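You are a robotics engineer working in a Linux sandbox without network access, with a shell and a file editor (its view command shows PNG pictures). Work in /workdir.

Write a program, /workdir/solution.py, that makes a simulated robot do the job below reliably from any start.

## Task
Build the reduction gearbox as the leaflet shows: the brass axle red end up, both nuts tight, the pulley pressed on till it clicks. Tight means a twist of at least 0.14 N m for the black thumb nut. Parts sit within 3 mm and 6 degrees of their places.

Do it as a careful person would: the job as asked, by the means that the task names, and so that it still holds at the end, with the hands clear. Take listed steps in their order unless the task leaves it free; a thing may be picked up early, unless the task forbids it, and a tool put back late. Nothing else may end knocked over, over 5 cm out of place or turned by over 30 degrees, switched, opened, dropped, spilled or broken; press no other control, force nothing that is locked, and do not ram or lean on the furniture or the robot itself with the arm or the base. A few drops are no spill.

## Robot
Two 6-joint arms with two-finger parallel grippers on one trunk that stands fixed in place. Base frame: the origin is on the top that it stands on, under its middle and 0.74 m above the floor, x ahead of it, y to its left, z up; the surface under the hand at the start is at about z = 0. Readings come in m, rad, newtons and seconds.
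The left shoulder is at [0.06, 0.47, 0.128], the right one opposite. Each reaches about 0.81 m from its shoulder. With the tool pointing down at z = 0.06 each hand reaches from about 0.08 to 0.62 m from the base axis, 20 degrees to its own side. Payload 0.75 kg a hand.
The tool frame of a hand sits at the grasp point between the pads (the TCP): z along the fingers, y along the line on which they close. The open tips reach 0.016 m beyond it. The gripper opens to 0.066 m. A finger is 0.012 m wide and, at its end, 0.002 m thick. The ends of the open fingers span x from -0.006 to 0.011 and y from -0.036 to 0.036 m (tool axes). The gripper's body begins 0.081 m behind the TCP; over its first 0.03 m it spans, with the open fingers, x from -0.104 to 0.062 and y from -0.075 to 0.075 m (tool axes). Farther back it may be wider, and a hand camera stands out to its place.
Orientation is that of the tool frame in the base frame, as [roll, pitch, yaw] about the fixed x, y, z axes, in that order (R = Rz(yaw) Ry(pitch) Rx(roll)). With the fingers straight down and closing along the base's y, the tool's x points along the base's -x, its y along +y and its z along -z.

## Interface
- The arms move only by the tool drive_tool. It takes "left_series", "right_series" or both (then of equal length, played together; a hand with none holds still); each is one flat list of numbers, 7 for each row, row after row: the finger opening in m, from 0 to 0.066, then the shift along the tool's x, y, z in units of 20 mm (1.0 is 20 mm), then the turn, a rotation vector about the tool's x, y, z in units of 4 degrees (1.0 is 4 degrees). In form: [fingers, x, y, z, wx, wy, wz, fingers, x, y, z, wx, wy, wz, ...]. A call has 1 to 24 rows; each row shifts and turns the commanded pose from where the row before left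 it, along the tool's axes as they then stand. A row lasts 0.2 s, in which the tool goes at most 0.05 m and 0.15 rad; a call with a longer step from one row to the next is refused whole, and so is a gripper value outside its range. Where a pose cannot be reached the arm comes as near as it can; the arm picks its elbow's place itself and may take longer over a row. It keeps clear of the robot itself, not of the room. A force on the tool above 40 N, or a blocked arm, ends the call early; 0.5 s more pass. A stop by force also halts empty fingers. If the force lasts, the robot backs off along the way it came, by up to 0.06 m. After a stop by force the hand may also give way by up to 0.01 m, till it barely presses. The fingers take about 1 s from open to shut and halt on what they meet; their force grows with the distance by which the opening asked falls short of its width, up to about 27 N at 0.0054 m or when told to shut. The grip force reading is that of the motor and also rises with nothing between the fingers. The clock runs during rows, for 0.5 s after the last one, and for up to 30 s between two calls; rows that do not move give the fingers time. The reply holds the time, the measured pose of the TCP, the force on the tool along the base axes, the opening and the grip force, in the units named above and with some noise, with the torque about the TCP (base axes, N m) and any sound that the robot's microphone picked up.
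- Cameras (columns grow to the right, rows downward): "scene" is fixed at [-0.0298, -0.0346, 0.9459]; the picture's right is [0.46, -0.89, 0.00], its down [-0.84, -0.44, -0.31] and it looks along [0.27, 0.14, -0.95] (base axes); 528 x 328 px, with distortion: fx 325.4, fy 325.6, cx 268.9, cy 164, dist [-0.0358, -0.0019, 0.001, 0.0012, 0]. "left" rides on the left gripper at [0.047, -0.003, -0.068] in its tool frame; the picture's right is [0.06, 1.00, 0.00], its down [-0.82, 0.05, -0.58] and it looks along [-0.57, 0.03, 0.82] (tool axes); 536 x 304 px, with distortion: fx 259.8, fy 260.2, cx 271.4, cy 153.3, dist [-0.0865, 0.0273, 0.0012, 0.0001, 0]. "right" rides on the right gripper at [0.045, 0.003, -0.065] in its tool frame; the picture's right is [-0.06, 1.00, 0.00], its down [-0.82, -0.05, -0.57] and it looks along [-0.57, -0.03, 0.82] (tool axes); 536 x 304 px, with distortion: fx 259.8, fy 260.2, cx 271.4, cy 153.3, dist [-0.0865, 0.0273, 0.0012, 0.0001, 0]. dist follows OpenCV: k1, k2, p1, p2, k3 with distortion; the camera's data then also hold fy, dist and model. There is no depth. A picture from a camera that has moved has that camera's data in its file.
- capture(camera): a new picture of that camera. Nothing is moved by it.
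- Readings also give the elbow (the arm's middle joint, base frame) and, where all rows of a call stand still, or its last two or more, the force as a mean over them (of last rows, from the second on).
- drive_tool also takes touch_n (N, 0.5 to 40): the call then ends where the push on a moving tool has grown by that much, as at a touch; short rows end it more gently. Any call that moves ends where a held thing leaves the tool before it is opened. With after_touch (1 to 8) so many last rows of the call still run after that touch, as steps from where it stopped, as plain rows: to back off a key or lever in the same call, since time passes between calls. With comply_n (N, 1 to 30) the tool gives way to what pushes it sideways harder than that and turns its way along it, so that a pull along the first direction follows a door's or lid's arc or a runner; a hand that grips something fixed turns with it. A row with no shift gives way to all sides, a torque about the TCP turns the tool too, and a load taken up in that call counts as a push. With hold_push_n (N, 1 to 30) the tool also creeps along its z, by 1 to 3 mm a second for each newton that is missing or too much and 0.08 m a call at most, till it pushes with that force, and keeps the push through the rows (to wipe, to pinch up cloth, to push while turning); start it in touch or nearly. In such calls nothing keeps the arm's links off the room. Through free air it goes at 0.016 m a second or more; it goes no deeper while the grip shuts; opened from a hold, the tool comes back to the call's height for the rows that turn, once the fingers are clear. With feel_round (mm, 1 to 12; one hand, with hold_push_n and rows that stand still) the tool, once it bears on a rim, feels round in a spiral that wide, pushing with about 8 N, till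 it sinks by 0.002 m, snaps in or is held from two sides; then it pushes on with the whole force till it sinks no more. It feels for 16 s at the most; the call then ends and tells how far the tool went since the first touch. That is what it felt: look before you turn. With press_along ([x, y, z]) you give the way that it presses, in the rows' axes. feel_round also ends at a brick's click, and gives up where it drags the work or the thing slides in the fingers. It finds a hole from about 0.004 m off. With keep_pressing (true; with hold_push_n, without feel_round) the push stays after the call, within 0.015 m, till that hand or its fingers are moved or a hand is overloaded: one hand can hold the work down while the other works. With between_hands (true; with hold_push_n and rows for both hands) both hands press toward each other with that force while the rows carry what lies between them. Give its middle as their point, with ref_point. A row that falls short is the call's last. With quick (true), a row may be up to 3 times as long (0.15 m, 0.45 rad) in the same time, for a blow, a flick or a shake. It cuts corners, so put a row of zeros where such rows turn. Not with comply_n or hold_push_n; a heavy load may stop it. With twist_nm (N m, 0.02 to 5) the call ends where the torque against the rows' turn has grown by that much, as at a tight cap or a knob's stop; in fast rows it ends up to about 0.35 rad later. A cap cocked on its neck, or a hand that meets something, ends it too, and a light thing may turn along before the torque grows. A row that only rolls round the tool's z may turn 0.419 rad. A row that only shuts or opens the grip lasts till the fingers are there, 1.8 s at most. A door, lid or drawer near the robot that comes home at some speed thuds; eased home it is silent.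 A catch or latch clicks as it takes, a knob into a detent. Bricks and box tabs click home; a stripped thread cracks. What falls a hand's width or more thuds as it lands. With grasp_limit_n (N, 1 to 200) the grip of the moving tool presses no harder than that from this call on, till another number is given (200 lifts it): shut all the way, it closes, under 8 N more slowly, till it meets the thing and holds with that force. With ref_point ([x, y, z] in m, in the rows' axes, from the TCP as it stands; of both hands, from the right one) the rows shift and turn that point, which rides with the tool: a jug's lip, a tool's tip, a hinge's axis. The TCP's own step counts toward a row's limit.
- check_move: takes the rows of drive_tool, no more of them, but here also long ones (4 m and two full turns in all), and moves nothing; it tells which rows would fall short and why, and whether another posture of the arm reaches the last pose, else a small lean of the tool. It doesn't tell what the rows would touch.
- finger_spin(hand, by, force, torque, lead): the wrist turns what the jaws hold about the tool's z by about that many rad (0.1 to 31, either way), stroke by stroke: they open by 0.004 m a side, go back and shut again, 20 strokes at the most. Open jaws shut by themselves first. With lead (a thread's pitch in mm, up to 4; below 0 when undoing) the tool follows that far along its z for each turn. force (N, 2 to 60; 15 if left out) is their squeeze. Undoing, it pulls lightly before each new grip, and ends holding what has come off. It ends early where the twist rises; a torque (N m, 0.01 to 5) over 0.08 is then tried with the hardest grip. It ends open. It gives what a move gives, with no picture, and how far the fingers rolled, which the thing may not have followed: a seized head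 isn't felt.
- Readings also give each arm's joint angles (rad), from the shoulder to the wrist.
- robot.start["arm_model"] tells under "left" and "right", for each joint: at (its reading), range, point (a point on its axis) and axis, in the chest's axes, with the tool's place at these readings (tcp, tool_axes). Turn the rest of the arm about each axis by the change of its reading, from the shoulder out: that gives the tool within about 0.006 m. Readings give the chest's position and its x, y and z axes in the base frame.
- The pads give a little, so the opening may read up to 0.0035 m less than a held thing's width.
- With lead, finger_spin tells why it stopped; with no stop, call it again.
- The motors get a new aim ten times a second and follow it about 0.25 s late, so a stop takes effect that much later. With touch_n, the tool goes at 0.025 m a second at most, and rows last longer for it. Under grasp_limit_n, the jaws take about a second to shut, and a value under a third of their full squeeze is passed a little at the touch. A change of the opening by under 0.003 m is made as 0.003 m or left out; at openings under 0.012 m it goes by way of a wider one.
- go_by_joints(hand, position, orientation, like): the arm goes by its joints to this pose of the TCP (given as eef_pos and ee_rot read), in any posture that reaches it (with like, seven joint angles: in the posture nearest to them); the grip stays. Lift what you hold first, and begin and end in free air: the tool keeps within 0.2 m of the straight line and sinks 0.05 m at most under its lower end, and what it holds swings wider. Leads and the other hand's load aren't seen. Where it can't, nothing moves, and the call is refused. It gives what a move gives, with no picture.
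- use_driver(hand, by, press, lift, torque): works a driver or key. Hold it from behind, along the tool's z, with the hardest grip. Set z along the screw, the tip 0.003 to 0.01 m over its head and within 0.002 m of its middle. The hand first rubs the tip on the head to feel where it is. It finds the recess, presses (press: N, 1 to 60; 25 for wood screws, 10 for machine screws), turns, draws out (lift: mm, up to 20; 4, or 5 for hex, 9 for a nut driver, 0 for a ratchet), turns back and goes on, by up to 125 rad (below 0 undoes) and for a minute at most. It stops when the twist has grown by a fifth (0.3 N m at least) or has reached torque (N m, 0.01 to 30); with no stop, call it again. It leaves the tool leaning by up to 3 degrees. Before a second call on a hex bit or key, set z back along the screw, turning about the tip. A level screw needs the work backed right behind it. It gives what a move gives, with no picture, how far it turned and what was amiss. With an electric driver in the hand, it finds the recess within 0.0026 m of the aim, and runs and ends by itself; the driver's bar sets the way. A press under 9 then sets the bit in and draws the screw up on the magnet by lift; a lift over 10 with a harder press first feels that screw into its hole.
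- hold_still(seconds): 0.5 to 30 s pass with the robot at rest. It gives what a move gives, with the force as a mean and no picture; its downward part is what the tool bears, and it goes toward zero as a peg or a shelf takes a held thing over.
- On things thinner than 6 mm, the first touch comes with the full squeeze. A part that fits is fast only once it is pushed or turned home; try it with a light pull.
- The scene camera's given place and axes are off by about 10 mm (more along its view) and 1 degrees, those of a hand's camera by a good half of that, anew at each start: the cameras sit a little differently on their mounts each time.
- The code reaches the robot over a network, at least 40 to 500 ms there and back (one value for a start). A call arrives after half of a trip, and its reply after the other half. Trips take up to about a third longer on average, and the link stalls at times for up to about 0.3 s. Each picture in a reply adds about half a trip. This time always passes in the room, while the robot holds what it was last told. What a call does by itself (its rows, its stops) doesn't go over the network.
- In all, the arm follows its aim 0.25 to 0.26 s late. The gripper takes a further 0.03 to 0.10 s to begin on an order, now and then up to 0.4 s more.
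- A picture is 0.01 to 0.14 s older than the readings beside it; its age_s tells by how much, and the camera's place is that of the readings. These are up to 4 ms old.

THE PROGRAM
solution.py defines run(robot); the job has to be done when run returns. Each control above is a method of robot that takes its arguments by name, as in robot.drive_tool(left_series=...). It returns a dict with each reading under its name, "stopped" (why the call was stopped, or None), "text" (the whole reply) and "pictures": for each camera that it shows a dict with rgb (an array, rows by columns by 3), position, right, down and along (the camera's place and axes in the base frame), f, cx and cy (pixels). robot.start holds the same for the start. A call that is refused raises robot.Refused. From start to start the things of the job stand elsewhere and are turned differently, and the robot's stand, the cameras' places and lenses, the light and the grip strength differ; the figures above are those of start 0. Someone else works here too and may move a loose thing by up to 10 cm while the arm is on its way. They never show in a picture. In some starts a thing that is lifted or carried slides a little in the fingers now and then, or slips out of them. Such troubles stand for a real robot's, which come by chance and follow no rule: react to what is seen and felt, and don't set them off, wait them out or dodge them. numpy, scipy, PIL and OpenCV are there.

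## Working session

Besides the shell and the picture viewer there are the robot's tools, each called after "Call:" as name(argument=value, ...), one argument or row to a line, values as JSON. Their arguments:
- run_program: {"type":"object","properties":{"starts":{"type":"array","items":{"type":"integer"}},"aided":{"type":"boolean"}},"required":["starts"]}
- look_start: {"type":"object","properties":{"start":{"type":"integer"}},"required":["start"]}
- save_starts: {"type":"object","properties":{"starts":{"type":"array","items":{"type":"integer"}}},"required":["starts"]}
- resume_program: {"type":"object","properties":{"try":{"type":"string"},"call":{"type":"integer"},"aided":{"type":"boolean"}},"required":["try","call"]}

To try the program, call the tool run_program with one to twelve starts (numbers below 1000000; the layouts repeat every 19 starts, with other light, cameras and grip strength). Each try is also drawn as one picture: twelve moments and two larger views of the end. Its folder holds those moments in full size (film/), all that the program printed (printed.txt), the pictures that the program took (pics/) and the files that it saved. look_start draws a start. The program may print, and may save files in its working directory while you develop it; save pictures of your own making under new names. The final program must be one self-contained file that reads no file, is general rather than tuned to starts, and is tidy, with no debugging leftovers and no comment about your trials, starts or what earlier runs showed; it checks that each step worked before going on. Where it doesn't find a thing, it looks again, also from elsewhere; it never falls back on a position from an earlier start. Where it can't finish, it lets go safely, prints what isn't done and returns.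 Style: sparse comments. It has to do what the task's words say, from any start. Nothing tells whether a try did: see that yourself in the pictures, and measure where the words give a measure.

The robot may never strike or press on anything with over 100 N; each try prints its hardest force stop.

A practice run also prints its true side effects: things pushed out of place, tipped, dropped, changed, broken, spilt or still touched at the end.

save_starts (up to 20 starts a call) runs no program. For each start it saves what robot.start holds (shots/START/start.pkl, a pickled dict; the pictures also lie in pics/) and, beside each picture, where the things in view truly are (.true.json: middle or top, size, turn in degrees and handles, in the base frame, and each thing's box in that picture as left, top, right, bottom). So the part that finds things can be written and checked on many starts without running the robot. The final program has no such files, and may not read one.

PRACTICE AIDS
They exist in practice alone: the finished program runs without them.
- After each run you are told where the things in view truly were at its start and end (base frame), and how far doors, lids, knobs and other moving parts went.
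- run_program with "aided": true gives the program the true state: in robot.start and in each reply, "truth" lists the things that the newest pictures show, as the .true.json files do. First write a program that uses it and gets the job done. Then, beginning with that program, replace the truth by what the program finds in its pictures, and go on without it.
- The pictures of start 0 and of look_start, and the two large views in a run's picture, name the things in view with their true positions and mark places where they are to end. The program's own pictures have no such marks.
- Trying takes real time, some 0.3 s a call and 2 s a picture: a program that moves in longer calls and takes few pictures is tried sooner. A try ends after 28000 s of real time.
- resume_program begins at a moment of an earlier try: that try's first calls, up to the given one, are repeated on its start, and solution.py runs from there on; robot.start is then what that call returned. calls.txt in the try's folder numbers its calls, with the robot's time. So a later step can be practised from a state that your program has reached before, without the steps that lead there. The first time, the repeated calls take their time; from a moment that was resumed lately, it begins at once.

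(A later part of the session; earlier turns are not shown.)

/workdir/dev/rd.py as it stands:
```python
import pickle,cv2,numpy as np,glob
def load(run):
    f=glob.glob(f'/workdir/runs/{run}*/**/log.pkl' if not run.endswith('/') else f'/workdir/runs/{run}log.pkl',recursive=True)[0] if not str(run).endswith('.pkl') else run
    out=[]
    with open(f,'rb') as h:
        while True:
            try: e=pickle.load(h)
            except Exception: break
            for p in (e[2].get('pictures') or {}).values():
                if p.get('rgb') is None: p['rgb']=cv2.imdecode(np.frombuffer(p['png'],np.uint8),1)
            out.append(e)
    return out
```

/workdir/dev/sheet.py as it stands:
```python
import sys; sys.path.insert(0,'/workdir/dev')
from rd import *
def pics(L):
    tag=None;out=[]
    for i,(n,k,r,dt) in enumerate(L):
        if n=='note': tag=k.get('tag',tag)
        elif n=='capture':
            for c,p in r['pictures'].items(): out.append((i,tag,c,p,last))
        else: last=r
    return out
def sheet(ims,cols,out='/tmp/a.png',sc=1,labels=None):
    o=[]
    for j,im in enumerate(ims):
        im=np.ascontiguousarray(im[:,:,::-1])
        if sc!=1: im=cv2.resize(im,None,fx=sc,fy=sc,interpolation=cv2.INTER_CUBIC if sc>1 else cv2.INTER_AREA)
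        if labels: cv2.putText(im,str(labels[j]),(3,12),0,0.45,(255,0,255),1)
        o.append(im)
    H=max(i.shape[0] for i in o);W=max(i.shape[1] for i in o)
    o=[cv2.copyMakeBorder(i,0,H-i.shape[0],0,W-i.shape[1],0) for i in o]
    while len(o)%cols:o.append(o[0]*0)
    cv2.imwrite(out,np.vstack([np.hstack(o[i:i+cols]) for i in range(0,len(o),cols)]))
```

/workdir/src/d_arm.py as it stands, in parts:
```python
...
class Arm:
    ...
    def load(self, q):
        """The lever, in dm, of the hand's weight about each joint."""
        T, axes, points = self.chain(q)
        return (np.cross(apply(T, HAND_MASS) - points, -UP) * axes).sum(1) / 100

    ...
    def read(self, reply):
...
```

```bash
cd /workdir && sed -n 1,340p src/g_job.py
```

```text
# ---------------------------------------------------------------- the job

class Grip(NamedTuple):
    """How a part is held: its width there, the height of the fingertips on it and of the grip's top."""
    width: float
    tips: float
    top: float


class Step(NamedTuple):
    """A part's place along the bed, and its foot's height when seated and when it first meets the bed."""
    kind: str
    x: float
    seat: float
    mouth: float

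    @property
    def low(self):
        """How far down the hand can go with the part."""
        return max(self.seat, 23.5 - GRIPS[self.kind].tips)


GRIPS = {'motor': Grip(24, 8, 27), 'steel axle': Grip(6, 26, 48), 'brass axle': Grip(6, 28, 50),
         'long collar': Grip(13, 3, 18), 'short collar': Grip(13, 1.2, 9), 'white gear': Grip(18, 7.2, 16),
         'yellow gear': Grip(18, 7.2, 16), 'green gear': Grip(16, 7.2, 14), 'bridge plate': Grip(24, -2, 6),
         'thumb nut': Grip(22, 2.5, 12), 'pulley': Grip(34, 2, 14)}
STEPS = [Step('motor', POCKET, 6, 22), Step('steel axle', FIRST, 22, 34), Step('steel axle', MIDDLE, 22, 34),
         Step('brass axle', OUTPUT, 22, 34), Step('long collar', OUTPUT, 34, 88), Step('short collar', MIDDLE, 34, 76),
         Step('white gear', FIRST, 34, 76), Step('yellow gear', MIDDLE, 43, 76), Step('green gear', OUTPUT, 52, 88),
         Step('bridge plate', 0, 67, 88), Step('thumb nut', POSTS[0], 73, 81), Step('thumb nut', POSTS[1], 73, 81),
         Step('pulley', OUTPUT, 77, 88)]
CRUISE = 130.
SPARE = 12.
PARKED = 210, 0, 0, 220
YAWS = np.radians(np.arange(0, 360, 15))


def attitude(T):
    """The yaw and lean of a tool that points about downward."""
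    return atan2(T[1, 1], T[0, 1]) - pi / 2, atan2(-T[2, 0], -T[2, 2])


def grasp_pose(kind, pose, yaw, lean):
    """The tool's pose that holds a part which stands at pose."""
    grip, R = GRIPS[kind], tool_down(yaw, lean)
    tips = max(grip.tips, 1.2 - pose[2, 3])
    pad = R @ [0 if kind == 'thumb nut' else 2, 0, TIP - (grip.top - tips) / 2]
    lowest = min((R @ [x, 0, TIP])[2] for x in (-3, 9))
    return frame(R, (*pose[:2, 3] - pad[:2], pose[2, 3] + tips - lowest))


class Job:
    def __init__(self, robot):
        self.robot = robot
        self.arms = [Arm(robot, side) for side in ('right', 'left')]
        self.room = Room(self.arms)
        self.bed = self.load = self.hold = self.hold_spread = self.hold_support = None
        self.done = 0

    # ------------------------------------------------------------ moving about

    def move(self, T, step=30.):
        if not self.arm.go(T, step):
            raise Trouble(f'the {self.arm.side} hand was stopped: {self.arm.reply["stopped"]}')

    def raised(self, T):
        cruise = CRUISE + (max(0, self.hold[2, 3] - TIP) if self.load else 0)
        return shift(0, 0, max(0, cruise - T[2, 3])) @ T

    def travel(self, T):
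        """Up, across and down to T, by way of free space where the straight way is barred."""
        arm = self.arm
        start, end = self.raised(arm.pose()), self.raised(T)
        if start[2, 3] > arm.pose()[2, 3] + 5:
            self.move(start, 20)
        if any(self.room.risk(arm, arm.pose(q), arm.grip, [self.load]) > 30 for q in arm.line(end, 30)[:-1]):
            middle = [260, np.clip((start[1, 3] + end[1, 3]) / 2, *sorted(arm.shoulder[1] * np.array([0.3, 0.8]))),
                      max(start[2, 3], end[2, 3])]
            for M in (start, end):
                self.move(frame(M[:3, :3], middle), 40)
        self.move(end, 40)
        if end[2, 3] > T[2, 3]:
            self.move(T, 20)

    def park(self):
        self.travel(self.arm.polar(*PARKED))

    def use(self, arm):
        if arm is not self.arm:
            self.park()
            self.arm = arm

    def settle(self, T, tolerance, tries=3):
        for _ in range(tries):
            self.move(T, 10)
            miss = self.arm.pose()[:3, 3] - T[:3, 3]
            if norm(miss * [1, 1, 0.6]) < tolerance or self.arm.force[2] > 3:
                break
        trace('settled', _ + 1, miss, self.arm.force)  # dev

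    # ------------------------------------------------------------ finding things

    def sweep(self):
        views = []
        for arm in self.arms:
            self.use(arm)
            for spot in SURVEY:
                self.travel(arm.polar(*spot, 200))
                views.append(arm.look())
        return views

    def survey(self):
        for self.arm in self.arms[::-1]:
            self.arm.sync()
            self.arm.mount = View(self.robot.start['pictures'][self.arm.side], self.arm).fit_mount()[0]
            self.move(self.arm.polar(*PARKED), 40)
        views = self.sweep()
        for arm in self.arms:
            own = [view.fit_mount() for view in views[::2] if view.arm is arm]
            twists = [untwist(mount @ inv(arm.mount)) for mount, fit in own if fit.support > 0.85]
            arm.mount = twist(np.median(twists or [np.zeros(6)], 0)) @ arm.mount
        for view in views:
            view.prepare()
        sightings = gather(views, 'bed', 0, 8, 0.6)[0][1] + gather(views, 'bridge plate', REST_HEIGHT, 8, 0.6)[0][1]
        calibrate(sightings)
        for view in views:
            view.prepare()
        self.bed, bridge = sightings[0][1], sightings[-1][1]
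        self.room.things = [self.bed, bridge]
        self.room.leaflet = bridge.pose[0, 3] + 75
        self.room.fixtures.append((REST, level(bridge.pose, 0)))
        for kind in ('rack', 'green gear', 'yellow gear', 'pulley', 'white gear', 'thumb nut', 'short collar',
                     'long collar', 'motor'):
            for thing, seen in gather(views, kind, 0, 1.5, 0.5, self.room.things)[:LOOSE.get(kind, 1)]:
                self.room.things.append(thing)
                sightings += seen
        calibrate(sightings)
        rack = self.room.all('rack')[0]
        axles = [Thing(kind, rack.pose @ shift(x, 0, 4)) for kind, x in zip(('steel axle', 'steel axle', 'brass axle'), SLOTS)]
        self.room.things += axles
        for arm in self.arms[::-1]:
            self.use(arm)
            target = min(self.bed, bridge, key=lambda thing: norm(thing.pose[:2, 3] - arm.shoulder[:2]) - 60 * (thing is self.bed))
            sightings += self.circle_round(target.pose[:3, 3])
        calibrate(sightings)
        for axle, x in zip(axles, SLOTS):
            axle.pose = rack.pose @ shift(x, 0, 4)
        for arm in self.arms: trace('calib', arm.side, np.degrees(arm.errors), untwist(arm.offset) * [1, 1, 1, 57, 57, 57])  # dev
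        for thing in self.room.things: trace('  found', thing.kind, thing.pose[:2, 3], sum(s[1] is thing for s in sightings))  # dev

    def lookout(self, arm, point, distance, yaws, lean=0., aheads=(-20,)):
        """The best (cost, pose) for a look at a point that lies so far beyond the hand and to its camera's side."""
        poses = []
        for yaw, tried, ahead in itertools.product(yaws, (-25, -15, -5, 5, 15), aheads):
            R = tool_down(yaw, radians(tried))
            poses.append((abs(tried - lean) / 10 + abs(ahead - aheads[0]) / 50 + abs(sin(yaw - yaws[0])),
                          frame(R, point - R @ [ahead, 0, distance])))
        return self.room.best_pose(arm, poses, arm.grip, [self.load])

    def circle_round(self, point):
        """Looks at a place with the wrist turned several ways."""
        arm, sightings = self.arm, []
        outward = atan2(*(point - arm.shoulder)[1::-1])
        for turn, lean in ((-130, -10), (-70, 5), (0, 15), (70, -15), (130, 0)):
            cost, T = self.lookout(arm, point, 140, [outward + radians(turn)], lean, (20, -15, 55))
            if cost > 8:
                continue
            self.travel(T)
            view = arm.look()
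            for thing in self.room.things:
                others = self.room.near(thing.pose, thing)
                if thing.shape.paint and norm(thing.pose[:3, 3] - view.eye) < 350 \
                        and view.outline(thing.shape, thing.pose, others)[1] > (0.9 if thing.shape.round else 0.4):
                    fit = view.match(thing.shape, thing.pose, (7, 7, 0), self.doubt(view, thing.pose, 5), others)
                    if fit.support > 0.6:
                        sightings.append((view, thing, fit))
        return sightings

    @staticmethod
    def doubt(view, pose, times):
        return ON_TABLE + own_axes(view.arm.wobble(view.q), pose) * times ** 2

    def find(self, thing):
        """Looks for a thing round the place where it was last seen."""
        known = [other for other in self.room.things if other is not thing and not other.lost]
        centre, found = thing.pose[:3, 3], []
        for offset in ((0, 0), (-70, 0), (70, 0), (0, -70), (0, 70)):
            point = centre + [*offset, 0]
            yaws = YAWS[::2] + (pi / 2 if offset[1] else 0)
            cost, T, arm = min(((*self.lookout(arm, point, 190, yaws), arm) for arm in ([self.arm] if self.load else self.arms)),
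                               key=lambda option: option[0] + (option[2] is not self.arm))
            if T is None:
                continue
            self.use(arm)
            self.travel(T)
            view = arm.look()
            if self.load:
                self.load.pose = view.tool @ self.hold
            for merit, fit in sight(view, thing.shape, 0, 1.5, known):
                pose = level(fit.pose, 0)
                trace('  candidate', thing.kind, merit, fit.seen, pose[:2, 3], 'true', true_of(thing.kind, pose), view=view, fits=[(thing.shape, fit.pose, known)])  # dev
                if merit > 0.4 and apart(pose, thing.pose) < 160 and not any(other.covers(pose) for other in known if other is not self.load):
                    found.append((merit, pose))
            trace('search', thing.kind, 'true', true_of(thing.kind, thing.pose), view=view)  # dev
            rated = [(sum(merit for merit, other in found if apart(pose, other) < 8), pose) for _, pose in found]
            if rated and max(merit for merit, _ in rated) > 0.9:
                break
        if not found:
            raise Trouble(f'the {thing.kind} was not found')
        pose = max(rated, key=lambda pair: pair[0])[1]
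        thing.pose = flat(*pose[:2, 3], heading(thing.pose) + wrap(heading(pose) - heading(thing.pose), pi))
        thing.lost = False

    # ------------------------------------------------------------ planning

    def grasps(self, arm, part, pose, lean, rise=0.):
        """The best (cost, pose) of the tool round a part that stands at pose."""
        grip, yaws = GRIPS[part.kind], YAWS if part.shape.round else heading(pose) + np.array([0, pi])
        poses = [(0., grasp_pose(part.kind, pose, yaw, radians(lean))) for yaw in yaws]
        top = CRUISE + max(0, grip.tips) - poses[0][1][2, 3]
        return self.room.best_pose(arm, poses, grip.width + SPARE, [part], (0, 15, max(top, rise)))

    def puts(self, part, hold, arm, goal, rise):
        """The best (cost, pose) of the tool that sets a part at goal, when it is held like that."""
        poses = [(0., goal @ flat(0, 0, yaw) @ inv(hold)) for yaw in (YAWS if part.shape.round else [0])]
        return self.room.best_pose(arm, poses, GRIPS[part.kind].width + SPARE, [part], (0, 15, rise))

    def goal(self, step):
        return self.bed.pose @ shift(step.x, 0, step.low), step.mouth - step.low + 45

    def plan(self, part, pose, goal, rise):
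        """The best (cost, arm, pose of the tool) to take a part at pose and set it at goal."""
        best = np.inf, None, None
        for lean in (0,) if part.kind == 'thumb nut' and goal[2, 3] > 50 else (0, 8, -8, 16, -16, 24, -24, 32, -32):
            for arm in self.arms:
                cost = (lean / 14) ** 2 + 0.3 * (lean < 0) + 0.1 * (arm is not self.arm)
                if cost >= best[0]:
                    continue
                taking, T = self.grasps(arm, part, pose, lean)
                if cost + taking < best[0]:
                    cost += taking + self.puts(part, inv(T) @ pose, arm, goal, rise)[0]
                    if cost < best[0]:
                        best = cost, arm, T
        return best

    def free_spots(self, part):
        """Places on the table where a part can wait, the handiest first."""
        reach = part.shape.radius + 24
        patch = grid(*[np.linspace(-reach, reach, 9)] * 2, [3])
        patch = patch[norm(patch, axis=1) < reach + 1]
        for x, y in sorted(grid(range(140, 381, 30), range(-150, 331, 30)), key=lambda spot: norm(spot - [250, 0])):
            if self.room.clearance(patch + [x, y, 0], [part]) > 3:
                yield flat(x, y, heading(self.bed.pose))

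    # ------------------------------------------------------------ picking

    def fetch(self, step):
        """Takes up the part for a step; one that no hand can bring there is passed on by way of the table."""
        parts = self.room.all(step.kind)
        if all(part.lost for part in parts):
            self.find(parts[0])
        plans = [(*self.plan(part, part.pose, *self.goal(step)), part) for part in parts if not part.lost]
        cost, arm, T, part = min(plans, key=lambda plan: plan[0])
        if cost > AWKWARD and 'axle' not in step.kind:
            cost, arm, T = min([(cost, arm, T), self.plan(part, part.pose, next(self.free_spots(part)), 40)], key=lambda plan: plan[0])
        if T is None:
            raise Trouble(f'the {step.kind} is out of reach')
        trace('=== plan', step, cost, arm.side, arm.joints(T))  # dev
        self.use(arm)
        self.pick(part, T)

    def pick(self, part, T):
        arm, grip = self.arm, GRIPS[part.kind]
        yaw, lean = attitude(T)
        self.travel(T @ shift(0, 0, -max(50, (CRUISE - T[2, 3]) / cos(lean))))
        others, floor = self.room.near(part.pose, part), part.pose[2, 3]
        for rise in (None, part.shape.height - grip.tips + 10, 5, 0):
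            if rise is not None:
                if arm.grip == OPEN:
                    arm.fingers(grip.width + SPARE)
                if not part.shape.round:
                    yaw += wrap(heading(part.pose) - yaw, pi)
                self.settle(shift(0, 0, rise) @ grasp_pose(part.kind, part.pose, yaw, lean), 3 if rise else 1)
            view = arm.look()
            reach = 6 if rise is None or rise > 5 else 2.5
            fit = view.match(part.shape, part.pose, (reach, reach, 0), self.doubt(view, part.pose, 1.5), others)
            trace('sees', part.kind, fit.support, fit.seen, untwist(inv(part.pose) @ fit.pose) * [1, 1, 1, 57, 57, 57], 'in tool', (inv(view.tool) @ fit.pose)[:3, 3], 'true', true_of(part.kind, fit.pose), view=view, fits=[(part.shape, fit.pose, others)])  # dev
            sample('table', view, part.kind, fit.pose, others)  # dev
            if fit.support < 0.33:
                part.lost = True
                raise Trouble(f'the {part.kind} is not where it was')
            part.pose = level(fit.pose, floor)
        arm.fingers(0, grasp_limit_n=200)
        self.load, self.hold = part, inv(view.tool) @ fit.pose
        self.hold[1, 3], self.hold_support = 0, 0
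        self.hold_spread = own_axes(spread_of(0.6, 0.25, 0.6, 0.4, 1.5, 1), self.hold, frame(p=self.hold[:3, 3])) \
            + spread_of(0, 0, 0, 0, 0, 5 if part.shape.round else 0.1)
        trace('shut', arm.gap, arm.reply[arm.side + '_grip_force'], arm.force)  # dev
        self.check_grip()
        self.move(shift(0, 0, 30) @ arm.pose(), 8)
        self.see_load(arm.look())

    def holds(self):
        return -4.5 < self.arm.gap - GRIPS[self.load.kind].width < 2.5

    def check_grip(self):
        if not self.holds():
            raise Trouble(f'the {self.load.kind} is not in the fingers')

    def see_load(self, view):
        """Measures how the part sits in the fingers, where it may have slid or tilted."""
        self.check_grip()
        shape = self.load.shape
        fit = view.match(shape, view.tool @ self.hold, (1, 1, 0), self.hold_spread)
        if fit.support < max(0.45, 0.85 * self.hold_support):
            for tilt in np.radians([0, -7, 7, -14, 14]):
                hold = shift(0, 0, TIP - 5) @ frame(rot(0, tilt, 0)) @ shift(0, 0, 5 - TIP) @ self.hold
                start = view.search(shape, view.tool @ hold, (7, 7, 7), 1.4)
                other = view.match(shape, start, (1, 1, 1), self.hold_spread * 4)
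                if other.support > fit.support + 0.03 and abs((inv(view.tool) @ other.pose)[1, 3]) < 1.5:
                    fit = other
        trace('held', view.gap, fit.support, fit.seen, 'moved', (inv(view.tool) @ fit.pose - self.hold)[:3, 3], 'up', np.degrees((inv(view.tool) @ fit.pose)[:2, 2]), 'est', fit.pose[:3, 3], 'true', true_of(self.load.kind, fit.pose), view=view, fits=[(self.load.shape, fit.pose, [])])  # dev
        sample('held', view, self.load.kind, fit.pose, [])  # dev
        if fit.support > 0.4:
            self.hold, self.hold_support = inv(view.tool) @ fit.pose, fit.support
        self.load.pose = view.tool @ self.hold

    def lay_down(self, step):
        """Sets the load on the table, where a hand can take it from to its place."""
        arm, part, best = self.arm, self.load, (np.inf, None, None)
        for spot in itertools.islice(self.free_spots(part), 25):
            cost, T = self.puts(part, self.hold, arm, spot, CRUISE)
            if cost < best[0]:
                cost += self.plan(part, spot, *self.goal(step))[0]
                best = min(best, (cost, T, spot), key=lambda option: option[0])
            if best[0] < 2:
                break
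```

```bash
cd /workdir && sed -n 341,660p src/g_job.py
```

```text
        _, T, spot = best
        if T is None:
            raise Trouble(f'there is no place to pass the {part.kind} on')
        self.travel(shift(0, 0, 12) @ T)
        self.see_load(arm.look())
        T = level(T @ self.hold, 0) @ inv(self.hold)
        arm.go(shift(0, 0, -2) @ T, 4, learn=False)
        part.pose = level(arm.pose() @ self.hold, 0)
        self.let_go(GRIPS[part.kind].width + SPARE, 40)

    def let_go(self, gap, rise):
        self.arm.fingers(gap)
        self.load = None
        self.move(shift(0, 0, rise) @ self.arm.pose(), 10)
        self.arm.fingers(OPEN)

    # ------------------------------------------------------------ placing

    def see_bed(self, view, spread, reach):
        bed, others = self.bed, [self.load] if self.load else []
        fit = view.match(bed.shape, bed.pose, (reach, reach, 0), spread, others)
        trace('bed', fit.support, fit.seen, untwist(inv(bed.pose) @ fit.pose) * [1, 1, 1, 57, 57, 57], 'at', fit.pose[:3, 3], 'true', true_of('bed', fit.pose), view=view, fits=[(bed.shape, fit.pose, others)])  # dev
        if fit.support < 0.4:
            raise Trouble('the bed is not where it was')
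        bed.pose = fit.pose
        return fit

    def watch_bed(self, step):
        """Makes sure where the bed is, by a look at the whole of it."""
        arm, bed = self.arm, self.bed
        for _ in range(3):
            bed.pose = level(bed.pose, 0)
            yaws = heading(bed.pose) + np.radians([90, 270, 60, 120, 240, 300, 0, 180])
            cost, T = min((self.lookout(arm, apply(bed.pose, [x, 0, 22]), 150, yaws, aheads=(-10,)) for x in (0, step.x)),
                          key=lambda option: option[0])
            if T is None:
                raise Trouble('the bed is out of reach')
            self.travel(self.raised(T))
            view = arm.look()
            if self.load:
                self.see_load(view)
            try:
                if self.see_bed(view, self.doubt(view, bed.pose, 2), 7).support > 0.55:
                    bed.pose = level(bed.pose, 0)
                    return
            except Trouble:
                pass
            self.find(bed)
        raise Trouble('the bed is not seen well')

    def over(self, step, z, T, aside=(0, 0)):
        """The tool's pose, turned about like T, that holds the load upright over its place."""
        goal = self.bed.pose @ shift(step.x + aside[0], aside[1], z)
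        if self.load.shape.round:
            goal = goal @ flat(0, 0, heading(inv(goal) @ T @ self.hold))
        return goal @ inv(self.hold)

    def foot(self, step):
        """Where the load's foot is, from its place on the bed's underside."""
        return (inv(self.bed.pose) @ self.arm.pose() @ self.hold)[:3, 3] - [step.x, 0, 0]

    def approach(self, step, T):
        spread = None
        for above in (45, 14, 5):
            goal = self.over(step, step.mouth + above, T)
            self.travel(goal) if spread is None else self.move(goal, 12)
            view = self.arm.look()
            self.see_load(view)
            if spread is None:
                spread = self.see_bed(view, self.doubt(view, self.bed.pose, 2) * [0.25], 3).spread
            else:
                spread = self.see_bed(view, spread + own_axes(self.arm.wobble(view.q), self.bed.pose) * 0.3, 1.5).spread

    def enter(self, step, T):
        """Tries the likeliest spots one after the other, till the load sinks into the mouth."""
        arm, spots = self.arm, grid(*[np.arange(-3, 3.1, 0.25)] * 2)
        gaps = norm(spots[:, None] - spots, axis=2)
        belief = (1 + (spots ** 2).sum(1) / 1.5) ** -2.5
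        rim, depth = step.mouth, 1.2 if step.kind == 'thumb nut' else 2.5
        for _ in range(9):
            aside = spots[((gaps < 0.9) @ belief).argmax()]
            for _ in range(3):
                self.move(self.over(step, step.mouth + 3, T, aside), 4)
                trace('hover', aside, self.foot(step) - [0, 0, step.mouth])  # dev
                if norm(self.foot(step)[:2] - aside) < 0.6:
                    break
            for z in step.mouth - np.array([0, 2.5, 5]):
                arm.go(self.over(step, z, T, aside), 4, learn=False)
                foot = self.foot(step)
                trace('  down', z - step.mouth, foot - [0, 0, step.mouth], arm.force, sounds(arm))  # dev
                if z == step.mouth:
                    touched = foot[:2]
                if foot[2] > z + 2.3 and foot[2] > rim - depth:
                    break
            if foot[2] <= rim - depth:
                return (aside + foot[:2]) / 2
            rim = np.clip(foot[2], rim, step.mouth + 1.2)
            belief *= 1 - 0.85 * np.exp(-(norm(spots - touched, axis=1) / 0.9) ** 4)
            self.see_load(arm.look())
        raise Trouble(f'the {step.kind} did not go in')

    def lower(self, step, T, aside):
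        """Leads the load down, and wiggles it where it catches. Gives how far it stays above its seat."""
        arm, end, wiggles = self.arm, step.low - 2, 0
        turn = 0.1 if self.load.shape.round else 0.015
        z = self.foot(step)[2]
        while z > end:
            z = max(end, z - 5)
            arm.go(self.over(step, z, T, aside), 4, learn=False)
            foot = self.foot(step)
            trace('lower', z - step.seat, foot - [0, 0, step.seat], arm.force, sounds(arm))  # dev
            if foot[2] > z + 3 and arm.force[2] > 4 and foot[2] > step.low + 2.5:
                if wiggles == 4:
                    break
                wiggles += 1
                self.see_load(arm.look())
                size = 0.8 + 0.5 * wiggles
                wiggle = [(0, 0, turn), (size, 0, -turn), (0, size, 0), (-size, 0, turn), (0, -size, -turn), (0, 0, 0)]
                arm.press(self.over(step, self.foot(step)[2], T, aside), self.hold[:3, 3], 2 + wiggles, np.repeat(wiggle, 2, 0))
                z = self.foot(step)[2]
                trace('wiggled', self.foot(step) - [0, 0, step.seat], arm.force, sounds(arm))  # dev
        view = arm.look()
        self.see_load(view)
        self.see_bed(view, own_axes(arm.wobble(view.q), self.bed.pose) + spread_of(1, 1, 0.1, 0.1, 0.1, 0.5), 1.5)
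        foot = self.foot(step)
        trace('lowered', foot - [0, 0, step.seat])  # dev
        if norm(foot[:2]) > 4 or foot[2] > step.low + 5 and 'axle' not in step.kind and step.kind != 'motor':
            raise Trouble(f'the {step.kind} did not go down')
        return foot[2] - step.seat

    def push(self, step, T):
        """Pushes a part home from above, with the fingertips."""
        arm, top = self.arm, step.seat + SHAPES[step.kind].height
        point = np.array([4, 0, TIP - 0.5])

        def at(z):
            return frame(T[:3, :3], apply(self.bed.pose, [step.x, 0, z]) - T[:3, :3] @ point)

        arm.fingers(0 if step.kind == 'motor' or 'axle' in step.kind else 9)
        self.move(at(top + 14), 10)
        for force in (5, 5, 5, 8, 8, 12, 12, 18, 18):
            z = apply(inv(self.bed.pose) @ arm.pose(), point)[2]
            arm.press(at(max(top, z - 2)), point, force)
            tip = apply(inv(self.bed.pose) @ arm.pose(), point) - [step.x, 0, top]
            trace('push', force, tip, arm.force, sounds(arm))  # dev
            if tip[2] < 1.5 and arm.force[2] > 4:
                break
        self.move(at(top + 50), 10)
        arm.fingers(OPEN)

    def inspect(self, step):
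        """How far above its seat the part of a step is seen, or None."""
        view, shape = self.arm.look(), SHAPES[step.kind]
        bed, self.bed.shape = self.bed.shape, self.bed.shape.carrying(shape, step.x, step.seat)
        try:
            self.see_bed(view, self.doubt(view, self.bed.pose, 2), 3)
        except Trouble:
            pass
        self.bed.shape = bed
        pose = self.bed.pose @ shift(step.x, 0, step.seat)
        fit = view.match(shape, pose @ shift(0, 0, 2), (0.5, 0.5, 6), spread_of(0.5, 0.5, 5, 1, 1, 5), [self.bed])
        trace('inspect', step.kind, fit.support, fit.seen, (inv(pose) @ fit.pose)[:3, 3], 'true', true_of(step.kind, pose), view=view, fits=[(shape, fit.pose, [self.bed])])  # dev
        sample('placed', view, step.kind, pose, [])  # dev

    # ------------------------------------------------------------ nuts and pulley

    def roll_span(self, T):
        """The widest span of the last joint over which the hand stays clear."""
        arm, q = self.arm, self.arm.joints(T)

        def free(angle):
            return self.room.risk(arm, arm.pose(np.r_[q[:5], angle]), 34, [self.load]) < 10

        spans = [list(angles) for clear, angles in itertools.groupby(np.arange(-2.9, 2.95, 0.1), free) if clear]
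        span = max(spans, key=len, default=[q[5]])
        return span[0], span[-1]

    def start_thread(self, step, T, sweep):
        """Turns the nut on the stud's tip, and tries with a light pull whether the thread has taken it."""
        arm, z = self.arm, self.foot(step)[2]
        aside = self.foot(step)[:2] / 2
        turns = [flat(0, 0, -angle) @ T for angle in np.linspace(0, sweep, int(sweep / 0.12) + 2)]
        arm.track([arm.joints(self.over(step, z - 1.5, turned, aside)) for turned in turns], learn=False)
        trace('turned', self.foot(step), arm.force)  # dev
        for rise in (2, 4):
            arm.go(self.over(step, z + rise, turns[-1], aside), 4, learn=False)
            trace('pull', self.foot(step), arm.force)  # dev
        taken = self.foot(step)[2] < z + 1.5 and arm.force[2] < -3
        if not taken:
            raise Trouble('the thread did not take the nut')
        arm.go(self.over(step, z, turns[-1], aside), 4, learn=False)

    def screw_down(self, step, nut, span, turned):
        """Runs the nut down its stud stroke by stroke with a light grip, and tightens it with a hard one."""
        arm, (low, high) = self.arm, span
        seated, firm, torque = False, 0, TIGHT
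        nut.pose = self.bed.pose @ shift(step.x, 0, step.seat + THREAD)
        for _ in range(45):
            arm.fingers(32)
            arm.roll(low - arm.q[5])
            view = arm.look()
            nut.pose[2, 3] = self.bed.pose[2, 3] + step.seat + max(0, THREAD - turned / (2 * pi))
            fit = view.match(nut.shape, nut.pose, (3, 3, 0), spread_of(2, 2, 1, 0.5, 0.5, 5))
            trace('nut', turned, fit.support, (inv(view.tool) @ fit.pose)[:3, 3], fit.pose[:3, 3] - nut.pose[:3, 3], 'true', true_of('thumb nut', fit.pose), view=view, fits=[(nut.shape, fit.pose, [])])  # dev
            if fit.support < 0.4:
                raise Trouble('the nut is not on its stud')
            nut.pose = level(fit.pose, nut.pose[2, 3])
            T = frame(tool_down(attitude(arm.pose())[0]), nut.pose[:3, 3] + (3.5 + TIP) * UP)
            if norm(T[:3, 3] - arm.pose()[:3, 3]) > 1.3:
                self.settle(T, 1.3)
            arm.fingers(0, grasp_limit_n=200 if seated else 9)
            before = arm.q[5]
            if seated:
                seated = not arm.roll(0.42, 0.025, twist_nm=torque)
                firm += seated
                torque -= 0 if seated else 0.02 * (torque > 0.19)
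            else:
                seated = not arm.roll(high - low, twist_nm=0.08) or turned > (THREAD + 1) * 2 * pi
            turned += arm.q[5] - before
            trace('stroke', arm.q[5] - before, seated, firm, arm.gap, arm.force, sounds(arm))  # dev
            if firm == 2:
                return
        raise Trouble('the nut did not get tight')

    def press_on(self, step, T):
        """Presses the held pulley harder and harder, till it clicks."""
        arm = self.arm
        for force in (4, 4, 4, 8, 12, 16, 20, 24, 28, 31, 34):
            if self.clicked():
                return
            arm.press(self.over(step, max(step.seat, self.foot(step)[2] - 1), T, self.foot(step)[:2] / 2), self.hold[:3, 3], force)
            trace('press', force, self.foot(step), arm.force, sounds(arm))  # dev

    def clicked(self):
        return 'snap' in self.arm.heard or 'click' in self.arm.heard

    # ------------------------------------------------------------ the steps

    def mount(self, step, T):
        arm, part, width = self.arm, self.load, GRIPS[step.kind].width
        if step.kind == 'thumb nut':
            span = self.roll_span(T)
            T = arm.pose(np.r_[arm.joints(T)[:5], span[0]])
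            trace('span', span)  # dev
        self.approach(step, T)
        arm.heard = ''
        aside, short = self.enter(step, T), 0
        if step.kind == 'thumb nut':
            sweep = min(2.5, span[1] - span[0])
            self.start_thread(step, T, sweep)
            self.load = None
            self.screw_down(step, part, span, sweep)
        elif step.kind == 'pulley':
            self.press_on(step, T)
            if not self.clicked():
                raise Trouble('the pulley did not click')
        else:
            short = self.lower(step, T, aside)
        self.let_go(width + 9, step.mouth - step.seat + 35)
        if short > 2:
            self.push(step, T)
        self.inspect(step)
        self.room.things.remove(part)
        self.bed.shape = self.bed.shape.carrying(part.shape, step.x, step.seat)

    def recover(self):
        """Brings the hand up into free air; a part that it does not hold is to be looked for."""
        arm, part = self.arm, self.load
        if part and not self.holds():
            part.pose, part.lost = level(arm.pose() @ self.hold, 0), True
            self.load = None
        if not self.load:
            arm.fingers(min(OPEN, max(arm.gap + 8, 14)))
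        arm.go(self.raised(shift(0, 0, 10) @ arm.pose()), 10)
        if not self.load:
            arm.fingers(OPEN)

    def do(self, step):
        for _ in range(7):
            checkpoint(self, 'step')  # dev
            try:
                if not self.load:
                    self.fetch(step)
                cost, T = self.puts(self.load, self.hold, self.arm, *self.goal(step))
                if cost < AWKWARD or 'axle' in step.kind:
                    self.watch_bed(step)
                    cost, T = self.puts(self.load, self.hold, self.arm, *self.goal(step))
                if cost < AWKWARD + 4 or 'axle' in step.kind and T is not None:
                    return self.mount(step, T)
                self.lay_down(step)
            except Trouble as trouble:
                print(f'{step.kind}: {trouble}; trying again')
                trace('TROUBLE', trouble, sounds(self.arm))  # dev
                self.recover()
        raise Trouble(f'the {step.kind} could not be fitted')

    def build(self):
        for step in STEPS[self.done:]:
            self.do(step)
            self.done += 1
        self.park()


AWKWARD = 8.
THREAD = 6.
TIGHT = 0.23


def run(robot):
    job = Job(robot)
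    job.survey()
    job.build()
```

```bash
cd /workdir && cat dev/log.py dev/env.py dev/vs.py dev/tb.sh; ls runs | tail -20
```

```text
import pickle as _pk, time as _tm, os as _os
np.set_printoptions(suppress=True,linewidth=250,precision=1)
_LOG=[None,0]
def sounds(arm):
    return [l for l in arm.reply['text'].split('\n') if l and not l.startswith(('left','right','chest','clock','stops so'))] or ''
def trace(*a,view=None,fits=()):
    tag=f'[{_LOG[0].n}]' if _LOG[0] else ''
    print(tag,*[f'{x:.2f}' if isinstance(x,(float,np.floating)) else x for x in a],flush=True)
    if view is not None and _LOG[0]:
        im=cv2.resize(view.rgb,None,fx=2,fy=2,interpolation=cv2.INTER_CUBIC) if getattr(view,'im',None) is None else view.im
        for shape,pose,others in fits:
            e=view.outline(shape,pose,others)[0]
            for u in view.project(apply(inv(view.camera)@pose,e[:,:3])): cv2.circle(im,(int((u[0]+.5)*2),int((u[1]+.5)*2)),1,(255,0,255),-1)
        view.im=im; cv2.imwrite(f'v{_LOG[0].n:04d}.jpg',im[:,:,::-1])
class Logged:
    def __init__(self, robot):
        self._r=robot; self.start=robot.start; self.Refused=robot.Refused; self.last_truth=[]
        self._f=open('log.pkl','wb'); self.n=0; self.t0=_tm.time(); _LOG[0]=self
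        self._put('start',{},robot.start,0)
    def _put(self,name,k,r,dt):
        q=dict(r)
        if q.get('pictures'):
            self.last_truth=q.get('truth') or []
            q['pictures']={c:dict(p,rgb=None,png=cv2.imencode('.png',p['rgb'])[1].tobytes()) for c,p in q['pictures'].items()}
        _pk.dump((name,k,q,dt),self._f); self._f.flush()
    def __getattr__(self,name):
        def call(**k):
            if _tm.time()-self.t0>LIMIT: raise SystemExit('dev time limit')
            t=_tm.time(); r=getattr(self._r,name)(**k); self.n+=1
            self._put(name,k,r,_tm.time()-t); return r
        return call

_NAMES={'gearbox bed':'bed','pinion motor':'motor','short steel axle':'steel axle','long output axle':'brass axle','white nylon gear':'white gear','yellow nylon gear':'yellow gear','green nylon gear':'green gear','black thumb nut':'thumb nut','output pulley':'pulley'}
def true_of(kind,pose):
    c=[t for t in _LOG[0].last_truth if _NAMES.get(t['name'],t['name'])==kind]
    if not c: return None
    t=min(c,key=lambda t:norm(np.array(t['centre'][:2])*1000-pose[:2,3]))
    return f"{[round(1000*v) for v in t['centre'][:2]]} foot {t['foot_top_z'][0]*1000:.0f} tilt {t['tilt']}"
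class _P(_pk.Pickler):
    def persistent_id(s,o):
        if isinstance(o,Logged): return ('robot',)
        if isinstance(o,type) and globals().get(o.__name__) is o and o.__module__==__name__: return ('cls',o.__name__)
        if isinstance(o,Shape):
            for k,v in SHAPES.items():
                if v is o: return ('shape',k)
            for k,v in globals().items():
                if v is o: return ('cls',k)
class _U(_pk.Unpickler):
    def persistent_load(s,p): return _LOG[0] if p[0]=='robot' else SHAPES[p[1]] if p[0]=='shape' else globals()[p[1]]
def sample(tag,view,kind,pose,others):
    with open('samples.pkl','ab') as f: _pk.dump((_LOG[0].n,tag,kind,pose,[(t.kind,t.pose) for t in others]),f)
def checkpoint(job,tag,**k):
    job.ck=dict(k,tag=tag)
    with open(f'ck_{_LOG[0].n:04d}_{tag}.pkl','wb') as f: _P(f).dump(job)
LIMIT,RESUME=3600,None
def run(robot):
    robot=Logged(robot)
    if RESUME:
        import glob
        robot.n=RESUME[1]
        job=_U(open(sorted(glob.glob(f'/workdir/runs/{RESUME[0]}/ck_{RESUME[1]:04d}_*.pkl'))[-1],'rb')).load()
    else:
        job=Job(robot); job.survey()
    try: main(job)
    except Trouble as e: trace('GAVE UP',e)
    finally: print('.'*1500)
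def main(job):
    job.build(); trace('ALL DONE', job.arm.reply['clock'], _tm.time()-_LOG[0].t0)
import sys,glob,os; sys.path.insert(0,'/workdir/dev')
from sheet import *
for _f in sorted(glob.glob('/workdir/src/*.py')): exec(compile(open(_f).read(),_f,'exec'))
np.set_printoptions(suppress=True,linewidth=200,precision=2)
class FakeRobot:
    def __init__(s,st): s.start=st
def setup(L):
    R=FakeRobot(L[0][2]); arms={s:Arm(R,s) for s in('left','right')}
    for s,a in arms.items():
        a.mount=View(R.start['pictures'][s],a).fit_mount()[0]
    return R,arms
def views(L,arms,tags=None):
    o={}
    for i,tag,c,p,last in pics(L):
        if c in arms and (tags is None or tag in tags):
            arms[c].read(last); o[i]=View(p,arms[c]); o[i].tag=tag; o[i].idx=i
    return o
NAMES={'gearbox bed':'bed','pinion motor':'motor','short steel axle':'steel axle','long output axle':'brass axle','white nylon gear':'white gear','yellow nylon gear':'yellow gear','green nylon gear':'green gear','black thumb nut':'thumb nut','output pulley':'pulley'}
def truth(L):
    o=[]
    for e in L:
        for t in e[2].get('truth') or []:
            k=NAMES.get(t['name'],t['name'])
            if k in SHAPES and not any(u.kind==k and norm(u.pose[:2,3]-np.array(t['centre'][:2])*1000)<5 for u in o):
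                o.append(Thing(k,flat(t['centre'][0]*1000,t['centre'][1]*1000,radians(t['yaw']),t['foot_top_z'][0]*1000)))
    b=[u for u in o if u.kind=='brass axle']
    if b: o.append(Thing('rack',flat(b[0].pose[0,3],b[0].pose[1,3]+38,-pi/2)))
    return o
def overlay(v,items,sc=2,mask=True,crop=None):
    im=cv2.resize(v.rgb,None,fx=sc,fy=sc,interpolation=cv2.INTER_CUBIC)
    if mask:
        for c in cv2.findContours(v.free.copy(),cv2.RETR_LIST,cv2.CHAIN_APPROX_NONE)[0]: cv2.polylines(im,[((c+.5)*sc).astype(np.int32)],True,(0,255,0),1)
    for shape,pose,others in items:
        e=v.outline(shape,pose,others)[0]
        for u in v.project(apply(inv(v.camera)@pose,e[:,:3])): cv2.circle(im,(int((u[0]+.5)*sc),int((u[1]+.5)*sc)),1,(255,0,255),-1)
    if crop is not None:
        u=(v.project(apply(inv(v.camera),crop[0]))*sc).astype(int);w=crop[1]
        im=cv2.copyMakeBorder(im,w,w,w,w,0);u=u.clip(0,np.array(im.shape[1::-1])-2*w);im=im[u[1]:u[1]+2*w,u[0]:u[0]+2*w]
    return im
def sight_truth(V,T,reach,minsup=0.55,kinds=None):
    S=[]
    for v in V.values():
        v.prepare()
        for t in T:
            if t.kind in('steel axle','brass axle') or (kinds and t.kind not in kinds): continue
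            d=norm(t.pose[:3,3]-v.eye);oth=[u for u in T if u is not t and norm(u.pose[:3,3]-t.pose[:3,3])<150]
            if d>420 or v.outline(t.shape,t.pose,oth)[1]<(0.9 if t.shape.round else 0.45): continue
            p=t.pose
            if reach>8: p=v.search(t.shape,p,(reach,reach,0),2,oth,np.radians([-4,0,4]))
            turns=np.arange(6)/6*2*pi/t.shape.teeth[0] if t.shape.teeth else (0,)
            p=v.search(t.shape,p,(4,4,0),0.6,oth,turns)
            A=adjoint(inv(p)@v.camera)
            sp=A@(spread_of(8,8,8,3,3,3) if reach>8 else spread_of(1.5,1.5,1.5,.4,.4,.4))@A.T+spread_of(3,3,.1,.1,.1,3)
            f=v.fit(t.shape,p,sp,oth,reaches=(8,6,4,3,2,1.5) if reach>8 else (3,2,1.5))
            if f.support>minsup: S.append((v,t,f))
    return S
def calib_truth(run,tags=None):
    L=load(run);R,arms=setup(L);V=views(L,arms,tags);T=truth(L)
    for t in T: t.true=t.pose.copy()
    S=sight_truth(V,T,36,0.6,('bed','bridge plate'));calibrate(S)
    S=sight_truth(V,T,12,0.55);calibrate(S)
    S=sight_truth(V,T,4,0.45);w=calibrate(S)
    for v in V.values(): v.prepare();v.wob=w.get(v,np.zeros(6))
    return L,arms,V,T,S
def cached(r):
    import pickle
    c,T=pickle.load(open('/workdir/dev/cal.pkl','rb'))[r];L=load(r);R=FakeRobot(L[0][2]);arms={s:Arm(R,s) for s in c}
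    for s,a in arms.items(): a.errors,a.offset,a.mount=c[s]
    return L,arms,views(L,arms),[Thing(*t) for t in T]
def trace(*a,**k): pass
def checkpoint(*a,**k): pass
def sample(*a): pass
def true_of(*a): pass
def sounds(*a): pass
import pickle as _pk
def loadjob(run,call=None):
    class _U(_pk.Unpickler):
        def persistent_load(s,p): return None if p[0]=='robot' else SHAPES[p[1]] if p[0]=='shape' else globals()[p[1]]
    fs=sorted(glob.glob(f'/workdir/runs/{run}*/ck_{"*" if call is None else "%04d"%call}_*.pkl'))
    return _U(open(fs[0],'rb')).load()
def jobviews(run):
    job=loadjob(run);L=load(run.rstrip('/')+'/');return job,L,views(L,{a.side:a for a in job.arms})
def tr(L,i,kind):
    return [(np.array(t['centre'])*1000,t['foot_top_z'][0]*1000,t['tilt']) for t in L[i][2].get('truth') or [] if NAMES.get(t['name'],t['name'])==kind]
import sys,cv2,numpy as np,glob
run=glob.glob(f'/workdir/runs/{sys.argv[1]}*')[0]
args=[a for a in sys.argv[2:] if not a.startswith('-')]
full='-f' in sys.argv; gain=1.6 if '-b' in sys.argv else 1
ims=[]
for a in args:
    im=cv2.imread(f'{run}/v{int(a):04d}.jpg'); im=cv2.resize(im,None,fx=.65,fy=.65,interpolation=cv2.INTER_AREA) if full else im[:460,300:800]
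    im=np.ascontiguousarray(np.clip(im*float(gain),0,255).astype(np.uint8)); cv2.putText(im,a,(3,14),0,.5,(0,255,255),1); ims.append(im)
n=2 if full else 3
n=min(n,len(ims))
while len(ims)%n: ims.append(ims[0]*0)
cv2.imwrite('/tmp/a.png',np.vstack([np.hstack(ims[i:i+n]) for i in range(0,len(ims),n)]))
#!/bin/bash
# first troubles of each start of a run
for d in /workdir/runs/$1_start*; do echo "== $(basename $d)"; grep -E "TROUBLE|GAVE UP|ALL DONE|Error|heard: [^s]" $d/printed.txt | cut -c1-${3:-150} | head -${2:-4}; done
017_start6
018_start6
019_start6
020_start6
021_start3
022_start6
023_start6
024_start6
025_start0
025_start1
025_start10
025_start12
025_start13
025_start2
025_start3
025_start4
025_start5
025_start7
025_start8
025_start9
```

```bash
cd /workdir && dev/tb.sh 025 8 170
```

```text
== 025_start0
[78] TROUBLE the motor is not where it was 
[151] TROUBLE the part slipped out of the fingers ['heard: thud', 'stopped in row 13 (left hand): the held thing left the tool; the commanded pose is now the measured one
[208] TROUBLE the steel axle was not found 
[221] TROUBLE the steel axle was not found 
[234] TROUBLE the steel axle was not found 
[247] TROUBLE the steel axle was not found 
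[260] TROUBLE the steel axle was not found 
[273] TROUBLE the steel axle was not found 
== 025_start1
[148] TROUBLE the steel axle did not go down 
[519] TROUBLE the bed was not found 
[528] TROUBLE the bed is not where it was 
[533] TROUBLE the bed is not where it was 
[542] TROUBLE the bed is not where it was 
[941] TROUBLE the nut did not get tight 
[958] TROUBLE the part slipped out of the fingers ['stopped in row 7 (right hand): the held thing left the tool; the commanded pose is now the measured one']
[971] TROUBLE the thumb nut was not found 
== 025_start10
== 025_start12
[148] TROUBLE the steel axle did not go down 
[287] TROUBLE the short collar is not where it was 
[720] ALL DONE 1102.40 1675.26
== 025_start13
[224] TROUBLE the brass axle did not go down 
[422] TROUBLE the green gear is not where it was 
[823] TROUBLE the nut did not get tight ['stopped in row 3 (right hand): the torque grew by the amount asked; the commanded pose is now the measured one']
[840] TROUBLE the part slipped out of the fingers ['stopped in row 8 (right hand): the held thing left the tool; the commanded pose is now the measured one']
[932] TROUBLE the thumb nut did not go in 
[983] TROUBLE the thumb nut did not go in 
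[1039] TROUBLE the thumb nut did not go in 
[1089] TROUBLE the thread did not take the nut 
== 025_start2
[257] TROUBLE the brass axle did not go down 
[288] TROUBLE the brass axle did not go down 
[424] TROUBLE the part slipped out of the fingers ['stopped in row 11 (right hand): the held thing left the tool; the commanded pose is now the measured one']
[438] TROUBLE the white gear was not found 
[453] TROUBLE the white gear was not found 
[468] TROUBLE the white gear was not found 
[483] TROUBLE the white gear was not found 
[498] TROUBLE the white gear was not found 
== 025_start3
[145] TROUBLE the steel axle did not go down 
[204] TROUBLE the steel axle did not go down 
[273] TROUBLE the brass axle did not go down 
[293] TROUBLE the brass axle did not go down 
[406] TROUBLE the short collar did not go down 
[443] TROUBLE the short collar did not go down 
[467] TROUBLE the short collar did not go down 
[661] TROUBLE the bed is not where it was 
== 025_start4
== 025_start5
[212] TROUBLE the steel axle did not go down 
[563] TROUBLE the bed is not where it was 
[568] TROUBLE the bed is not where it was 
[573] TROUBLE the bed is not where it was 
[578] TROUBLE the bed is not where it was 
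[583] TROUBLE the bed is not where it was 
[588] TROUBLE the bed is not where it was 
[593] TROUBLE the bed is not where it was 
== 025_start7
[143] TROUBLE the steel axle did not go down 
[163] TROUBLE the steel axle did not go down 
[214] TROUBLE the steel axle did not go down 
[495] TROUBLE the bed is not where it was 
[500] TROUBLE the bed is not where it was 
[505] TROUBLE the bed is not where it was 
[510] TROUBLE the bed is not where it was 
[515] TROUBLE the bed is not where it was 
== 025_start8
[232] TROUBLE the brass axle did not go down 
[523] TROUBLE the bed is not where it was 
[528] TROUBLE the bed is not where it was 
[533] TROUBLE the bed is not where it was 
[538] TROUBLE the bed is not where it was 
[543] TROUBLE the bed is not where it was 
[548] TROUBLE the bed is not where it was 
[553] TROUBLE the bed is not where it was 
== 025_start9
[164] TROUBLE the steel axle did not go down 
[191] TROUBLE the steel axle did not go down 
[208] TROUBLE the steel axle did not go down 
[300] TROUBLE the part slipped out of the fingers ['heard: thud', 'stopped in row 6 (left hand): the held thing left the tool; the commanded pose is now the measured one'
[313] TROUBLE the brass axle was not found 
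[326] TROUBLE the brass axle was not found 
[339] TROUBLE the brass axle was not found 
[352] TROUBLE the brass axle was not found 
```

```bash
cd /workdir && cat dev/sheet.py; cat > dev/calls.py <<'E'
import sys; exec(open('/workdir/dev/env.py').read())
L=load(sys.argv[1]+'/'); a,b=int(sys.argv[2]),int(sys.argv[3])
for i in range(a,min(b+1,len(L))):
    n,k,r,dt=L[i]
    side='left' if 'left_series' in k or k.get('camera')=='left' or k.get('hand')=='left' else 'right'
    s=k.get(side+'_series'); 
    ex=[l for l in r['text'].split('\n') if l and not l.startswith(('left','right','chest','clock','stops so'))]
    mx=''
    if s:
        s=np.array(s).reshape(-1,7); mx=f"rows {len(s)} maxstep {norm(s[:,1:4],axis=1).max()*20:.0f}mm {norm(s[:,4:],axis=1).max()*4:.1f}deg f={s[-1,0]*1000:.0f}"
    print(i,n,side,mx,{x:y for x,y in k.items() if 'series' not in x and x not in('camera','hand','like','position','orientation')},'t=%.1f'%r.get('clock',-1),np.array(r.get(side+'_eef_pos',[0,0,0]))*1000,'gap %.1f'%(r.get(side+'_finger_gap',0)*1000),'gf',r.get(side+'_grip_force'),r.get(side+'_wrist_force'),r.get('stopped'),str(ex)[:200] if n!='capture' else '')
E
python dev/calls.py 025_start0 135 156
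```

```text
import sys; sys.path.insert(0,'/workdir/dev')
from rd import *
def pics(L):
    tag=None;out=[]
    for i,(n,k,r,dt) in enumerate(L):
        if n=='note': tag=k.get('tag',tag)
        elif n=='capture':
            for c,p in r['pictures'].items(): out.append((i,tag,c,p,last))
        else: last=r
    return out
def sheet(ims,cols,out='/tmp/a.png',sc=1,labels=None):
    o=[]
    for j,im in enumerate(ims):
        im=np.ascontiguousarray(im[:,:,::-1])
        if sc!=1: im=cv2.resize(im,None,fx=sc,fy=sc,interpolation=cv2.INTER_CUBIC if sc>1 else cv2.INTER_AREA)
        if labels: cv2.putText(im,str(labels[j]),(3,12),0,0.45,(255,0,255),1)
        o.append(im)
    H=max(i.shape[0] for i in o);W=max(i.shape[1] for i in o)
    o=[cv2.copyMakeBorder(i,0,H-i.shape[0],0,W-i.shape[1],0) for i in o]
    while len(o)%cols:o.append(o[0]*0)
    cv2.imwrite(out,np.vstack([np.hstack(o[i:i+cols]) for i in range(0,len(o),cols)]))
135 drive_tool left rows 1 maxstep 0mm 0.0deg f=66 {} t=244.7 [253.6 -75.3 111.5] gap 66.0 gf 0.0 [0.7, -1.7, 0.5] None []
136 capture left  {} t=-1.0 [0 0 0] gap 0.0 gf None None None 
137 drive_tool left rows 3 maxstep 12mm 0.7deg f=66 {} t=246.5 [253.8 -75.3 130. ] gap 66.0 gf 0.1 [0.5, -1.4, 0.1] None []
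138 drive_tool left rows 19 maxstep 30mm 3.0deg f=66 {} t=251.2 [228.5 333.6 129.7] gap 66.0 gf 0.0 [0.2, -0.3, 0.3] None []
139 capture left  {} t=-1.0 [0 0 0] gap 0.0 gf None None None 
140 drive_tool left rows 1 maxstep 0mm 0.0deg f=18 {} t=253.0 [229.  334.3 129.9] gap 17.7 gf 0.1 [1.4, 0.3, -0.1] None []
141 drive_tool left rows 8 maxstep 12mm 0.6deg f=18 {} t=255.3 [234.9 324.8  86.2] gap 17.7 gf 0.1 [0.4, -0.1, 0.5] None []
142 capture left  {} t=-1.0 [0 0 0] gap 0.0 gf None None None 
143 drive_tool left rows 7 maxstep 11mm 0.5deg f=18 {} t=257.7 [232.3 323.7  53.6] gap 17.7 gf 0.0 [-1.0, -0.5, 0.3] None []
144 capture left  {} t=-1.0 [0 0 0] gap 0.0 gf None None None 
145 drive_tool left rows 3 maxstep 7mm 0.4deg f=18 {} t=259.4 [233.1 323.1  48.8] gap 17.7 gf 0.1 [0.3, 0.3, 0.5] None []
146 capture left  {} t=-1.0 [0 0 0] gap 0.0 gf None None None 
147 drive_tool left rows 1 maxstep 0mm 0.0deg f=0 {'grasp_limit_n': 200} t=261.0 [233.8 322.4  49. ] gap 4.7 gf 27.5 [0.6, -0.8, 0.5] None []
148 drive_tool left rows 7 maxstep 10mm 0.7deg f=0 {} t=263.1 [233.2 324.   77.1] gap 4.7 gf 26.8 [-1.0, 0.2, -1.0] None []
149 capture left  {} t=-1.0 [0 0 0] gap 0.0 gf None None None 
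150 drive_tool left rows 8 maxstep 18mm 0.5deg f=0 {} t=265.8 [233.7 326.5 156.2] gap 4.7 gf 26.8 [-0.6, -0.1, -0.5] None []
151 drive_tool left rows 16 maxstep 34mm 7.5deg f=0 {} t=269.6 [196.1 -47.9 169.6] gap 0.0 gf 20.9 [-0.6, -1.4, 0.0] stopped in row 13 (left hand): the held thing left the tool; the commanded pose is now the measured one ['heard: thud', 'stopped in row 13 (left hand): the held thing left the tool; the commanded pose is now the measured one']
152 drive_tool left rows 1 maxstep 0mm 0.0deg f=14 {} t=270.7 [196.1 -47.9 169.6] gap 14.0 gf 0.0 [1.3, -0.2, 0.6] None []
153 drive_tool left rows 3 maxstep 19mm 1.3deg f=14 {} t=272.1 [195.9 -48.6 182.1] gap 14.0 gf 0.0 [0.0, -2.3, -1.5] None []
154 drive_tool left rows 1 maxstep 0mm 0.0deg f=66 {} t=273.6 [196.9 -48.7 185.5] gap 66.0 gf 0.0 [1.3, -4.9, 0.4] None []
155 drive_tool left rows 16 maxstep 29mm 6.0deg f=66 {} t=277.6 [230.5 289.4 134.9] gap 66.0 gf 0.0 [0.2, 0.1, -0.4] None []
156 capture left  {} t=-1.0 [0 0 0] gap 0.0 gf None None None 
```

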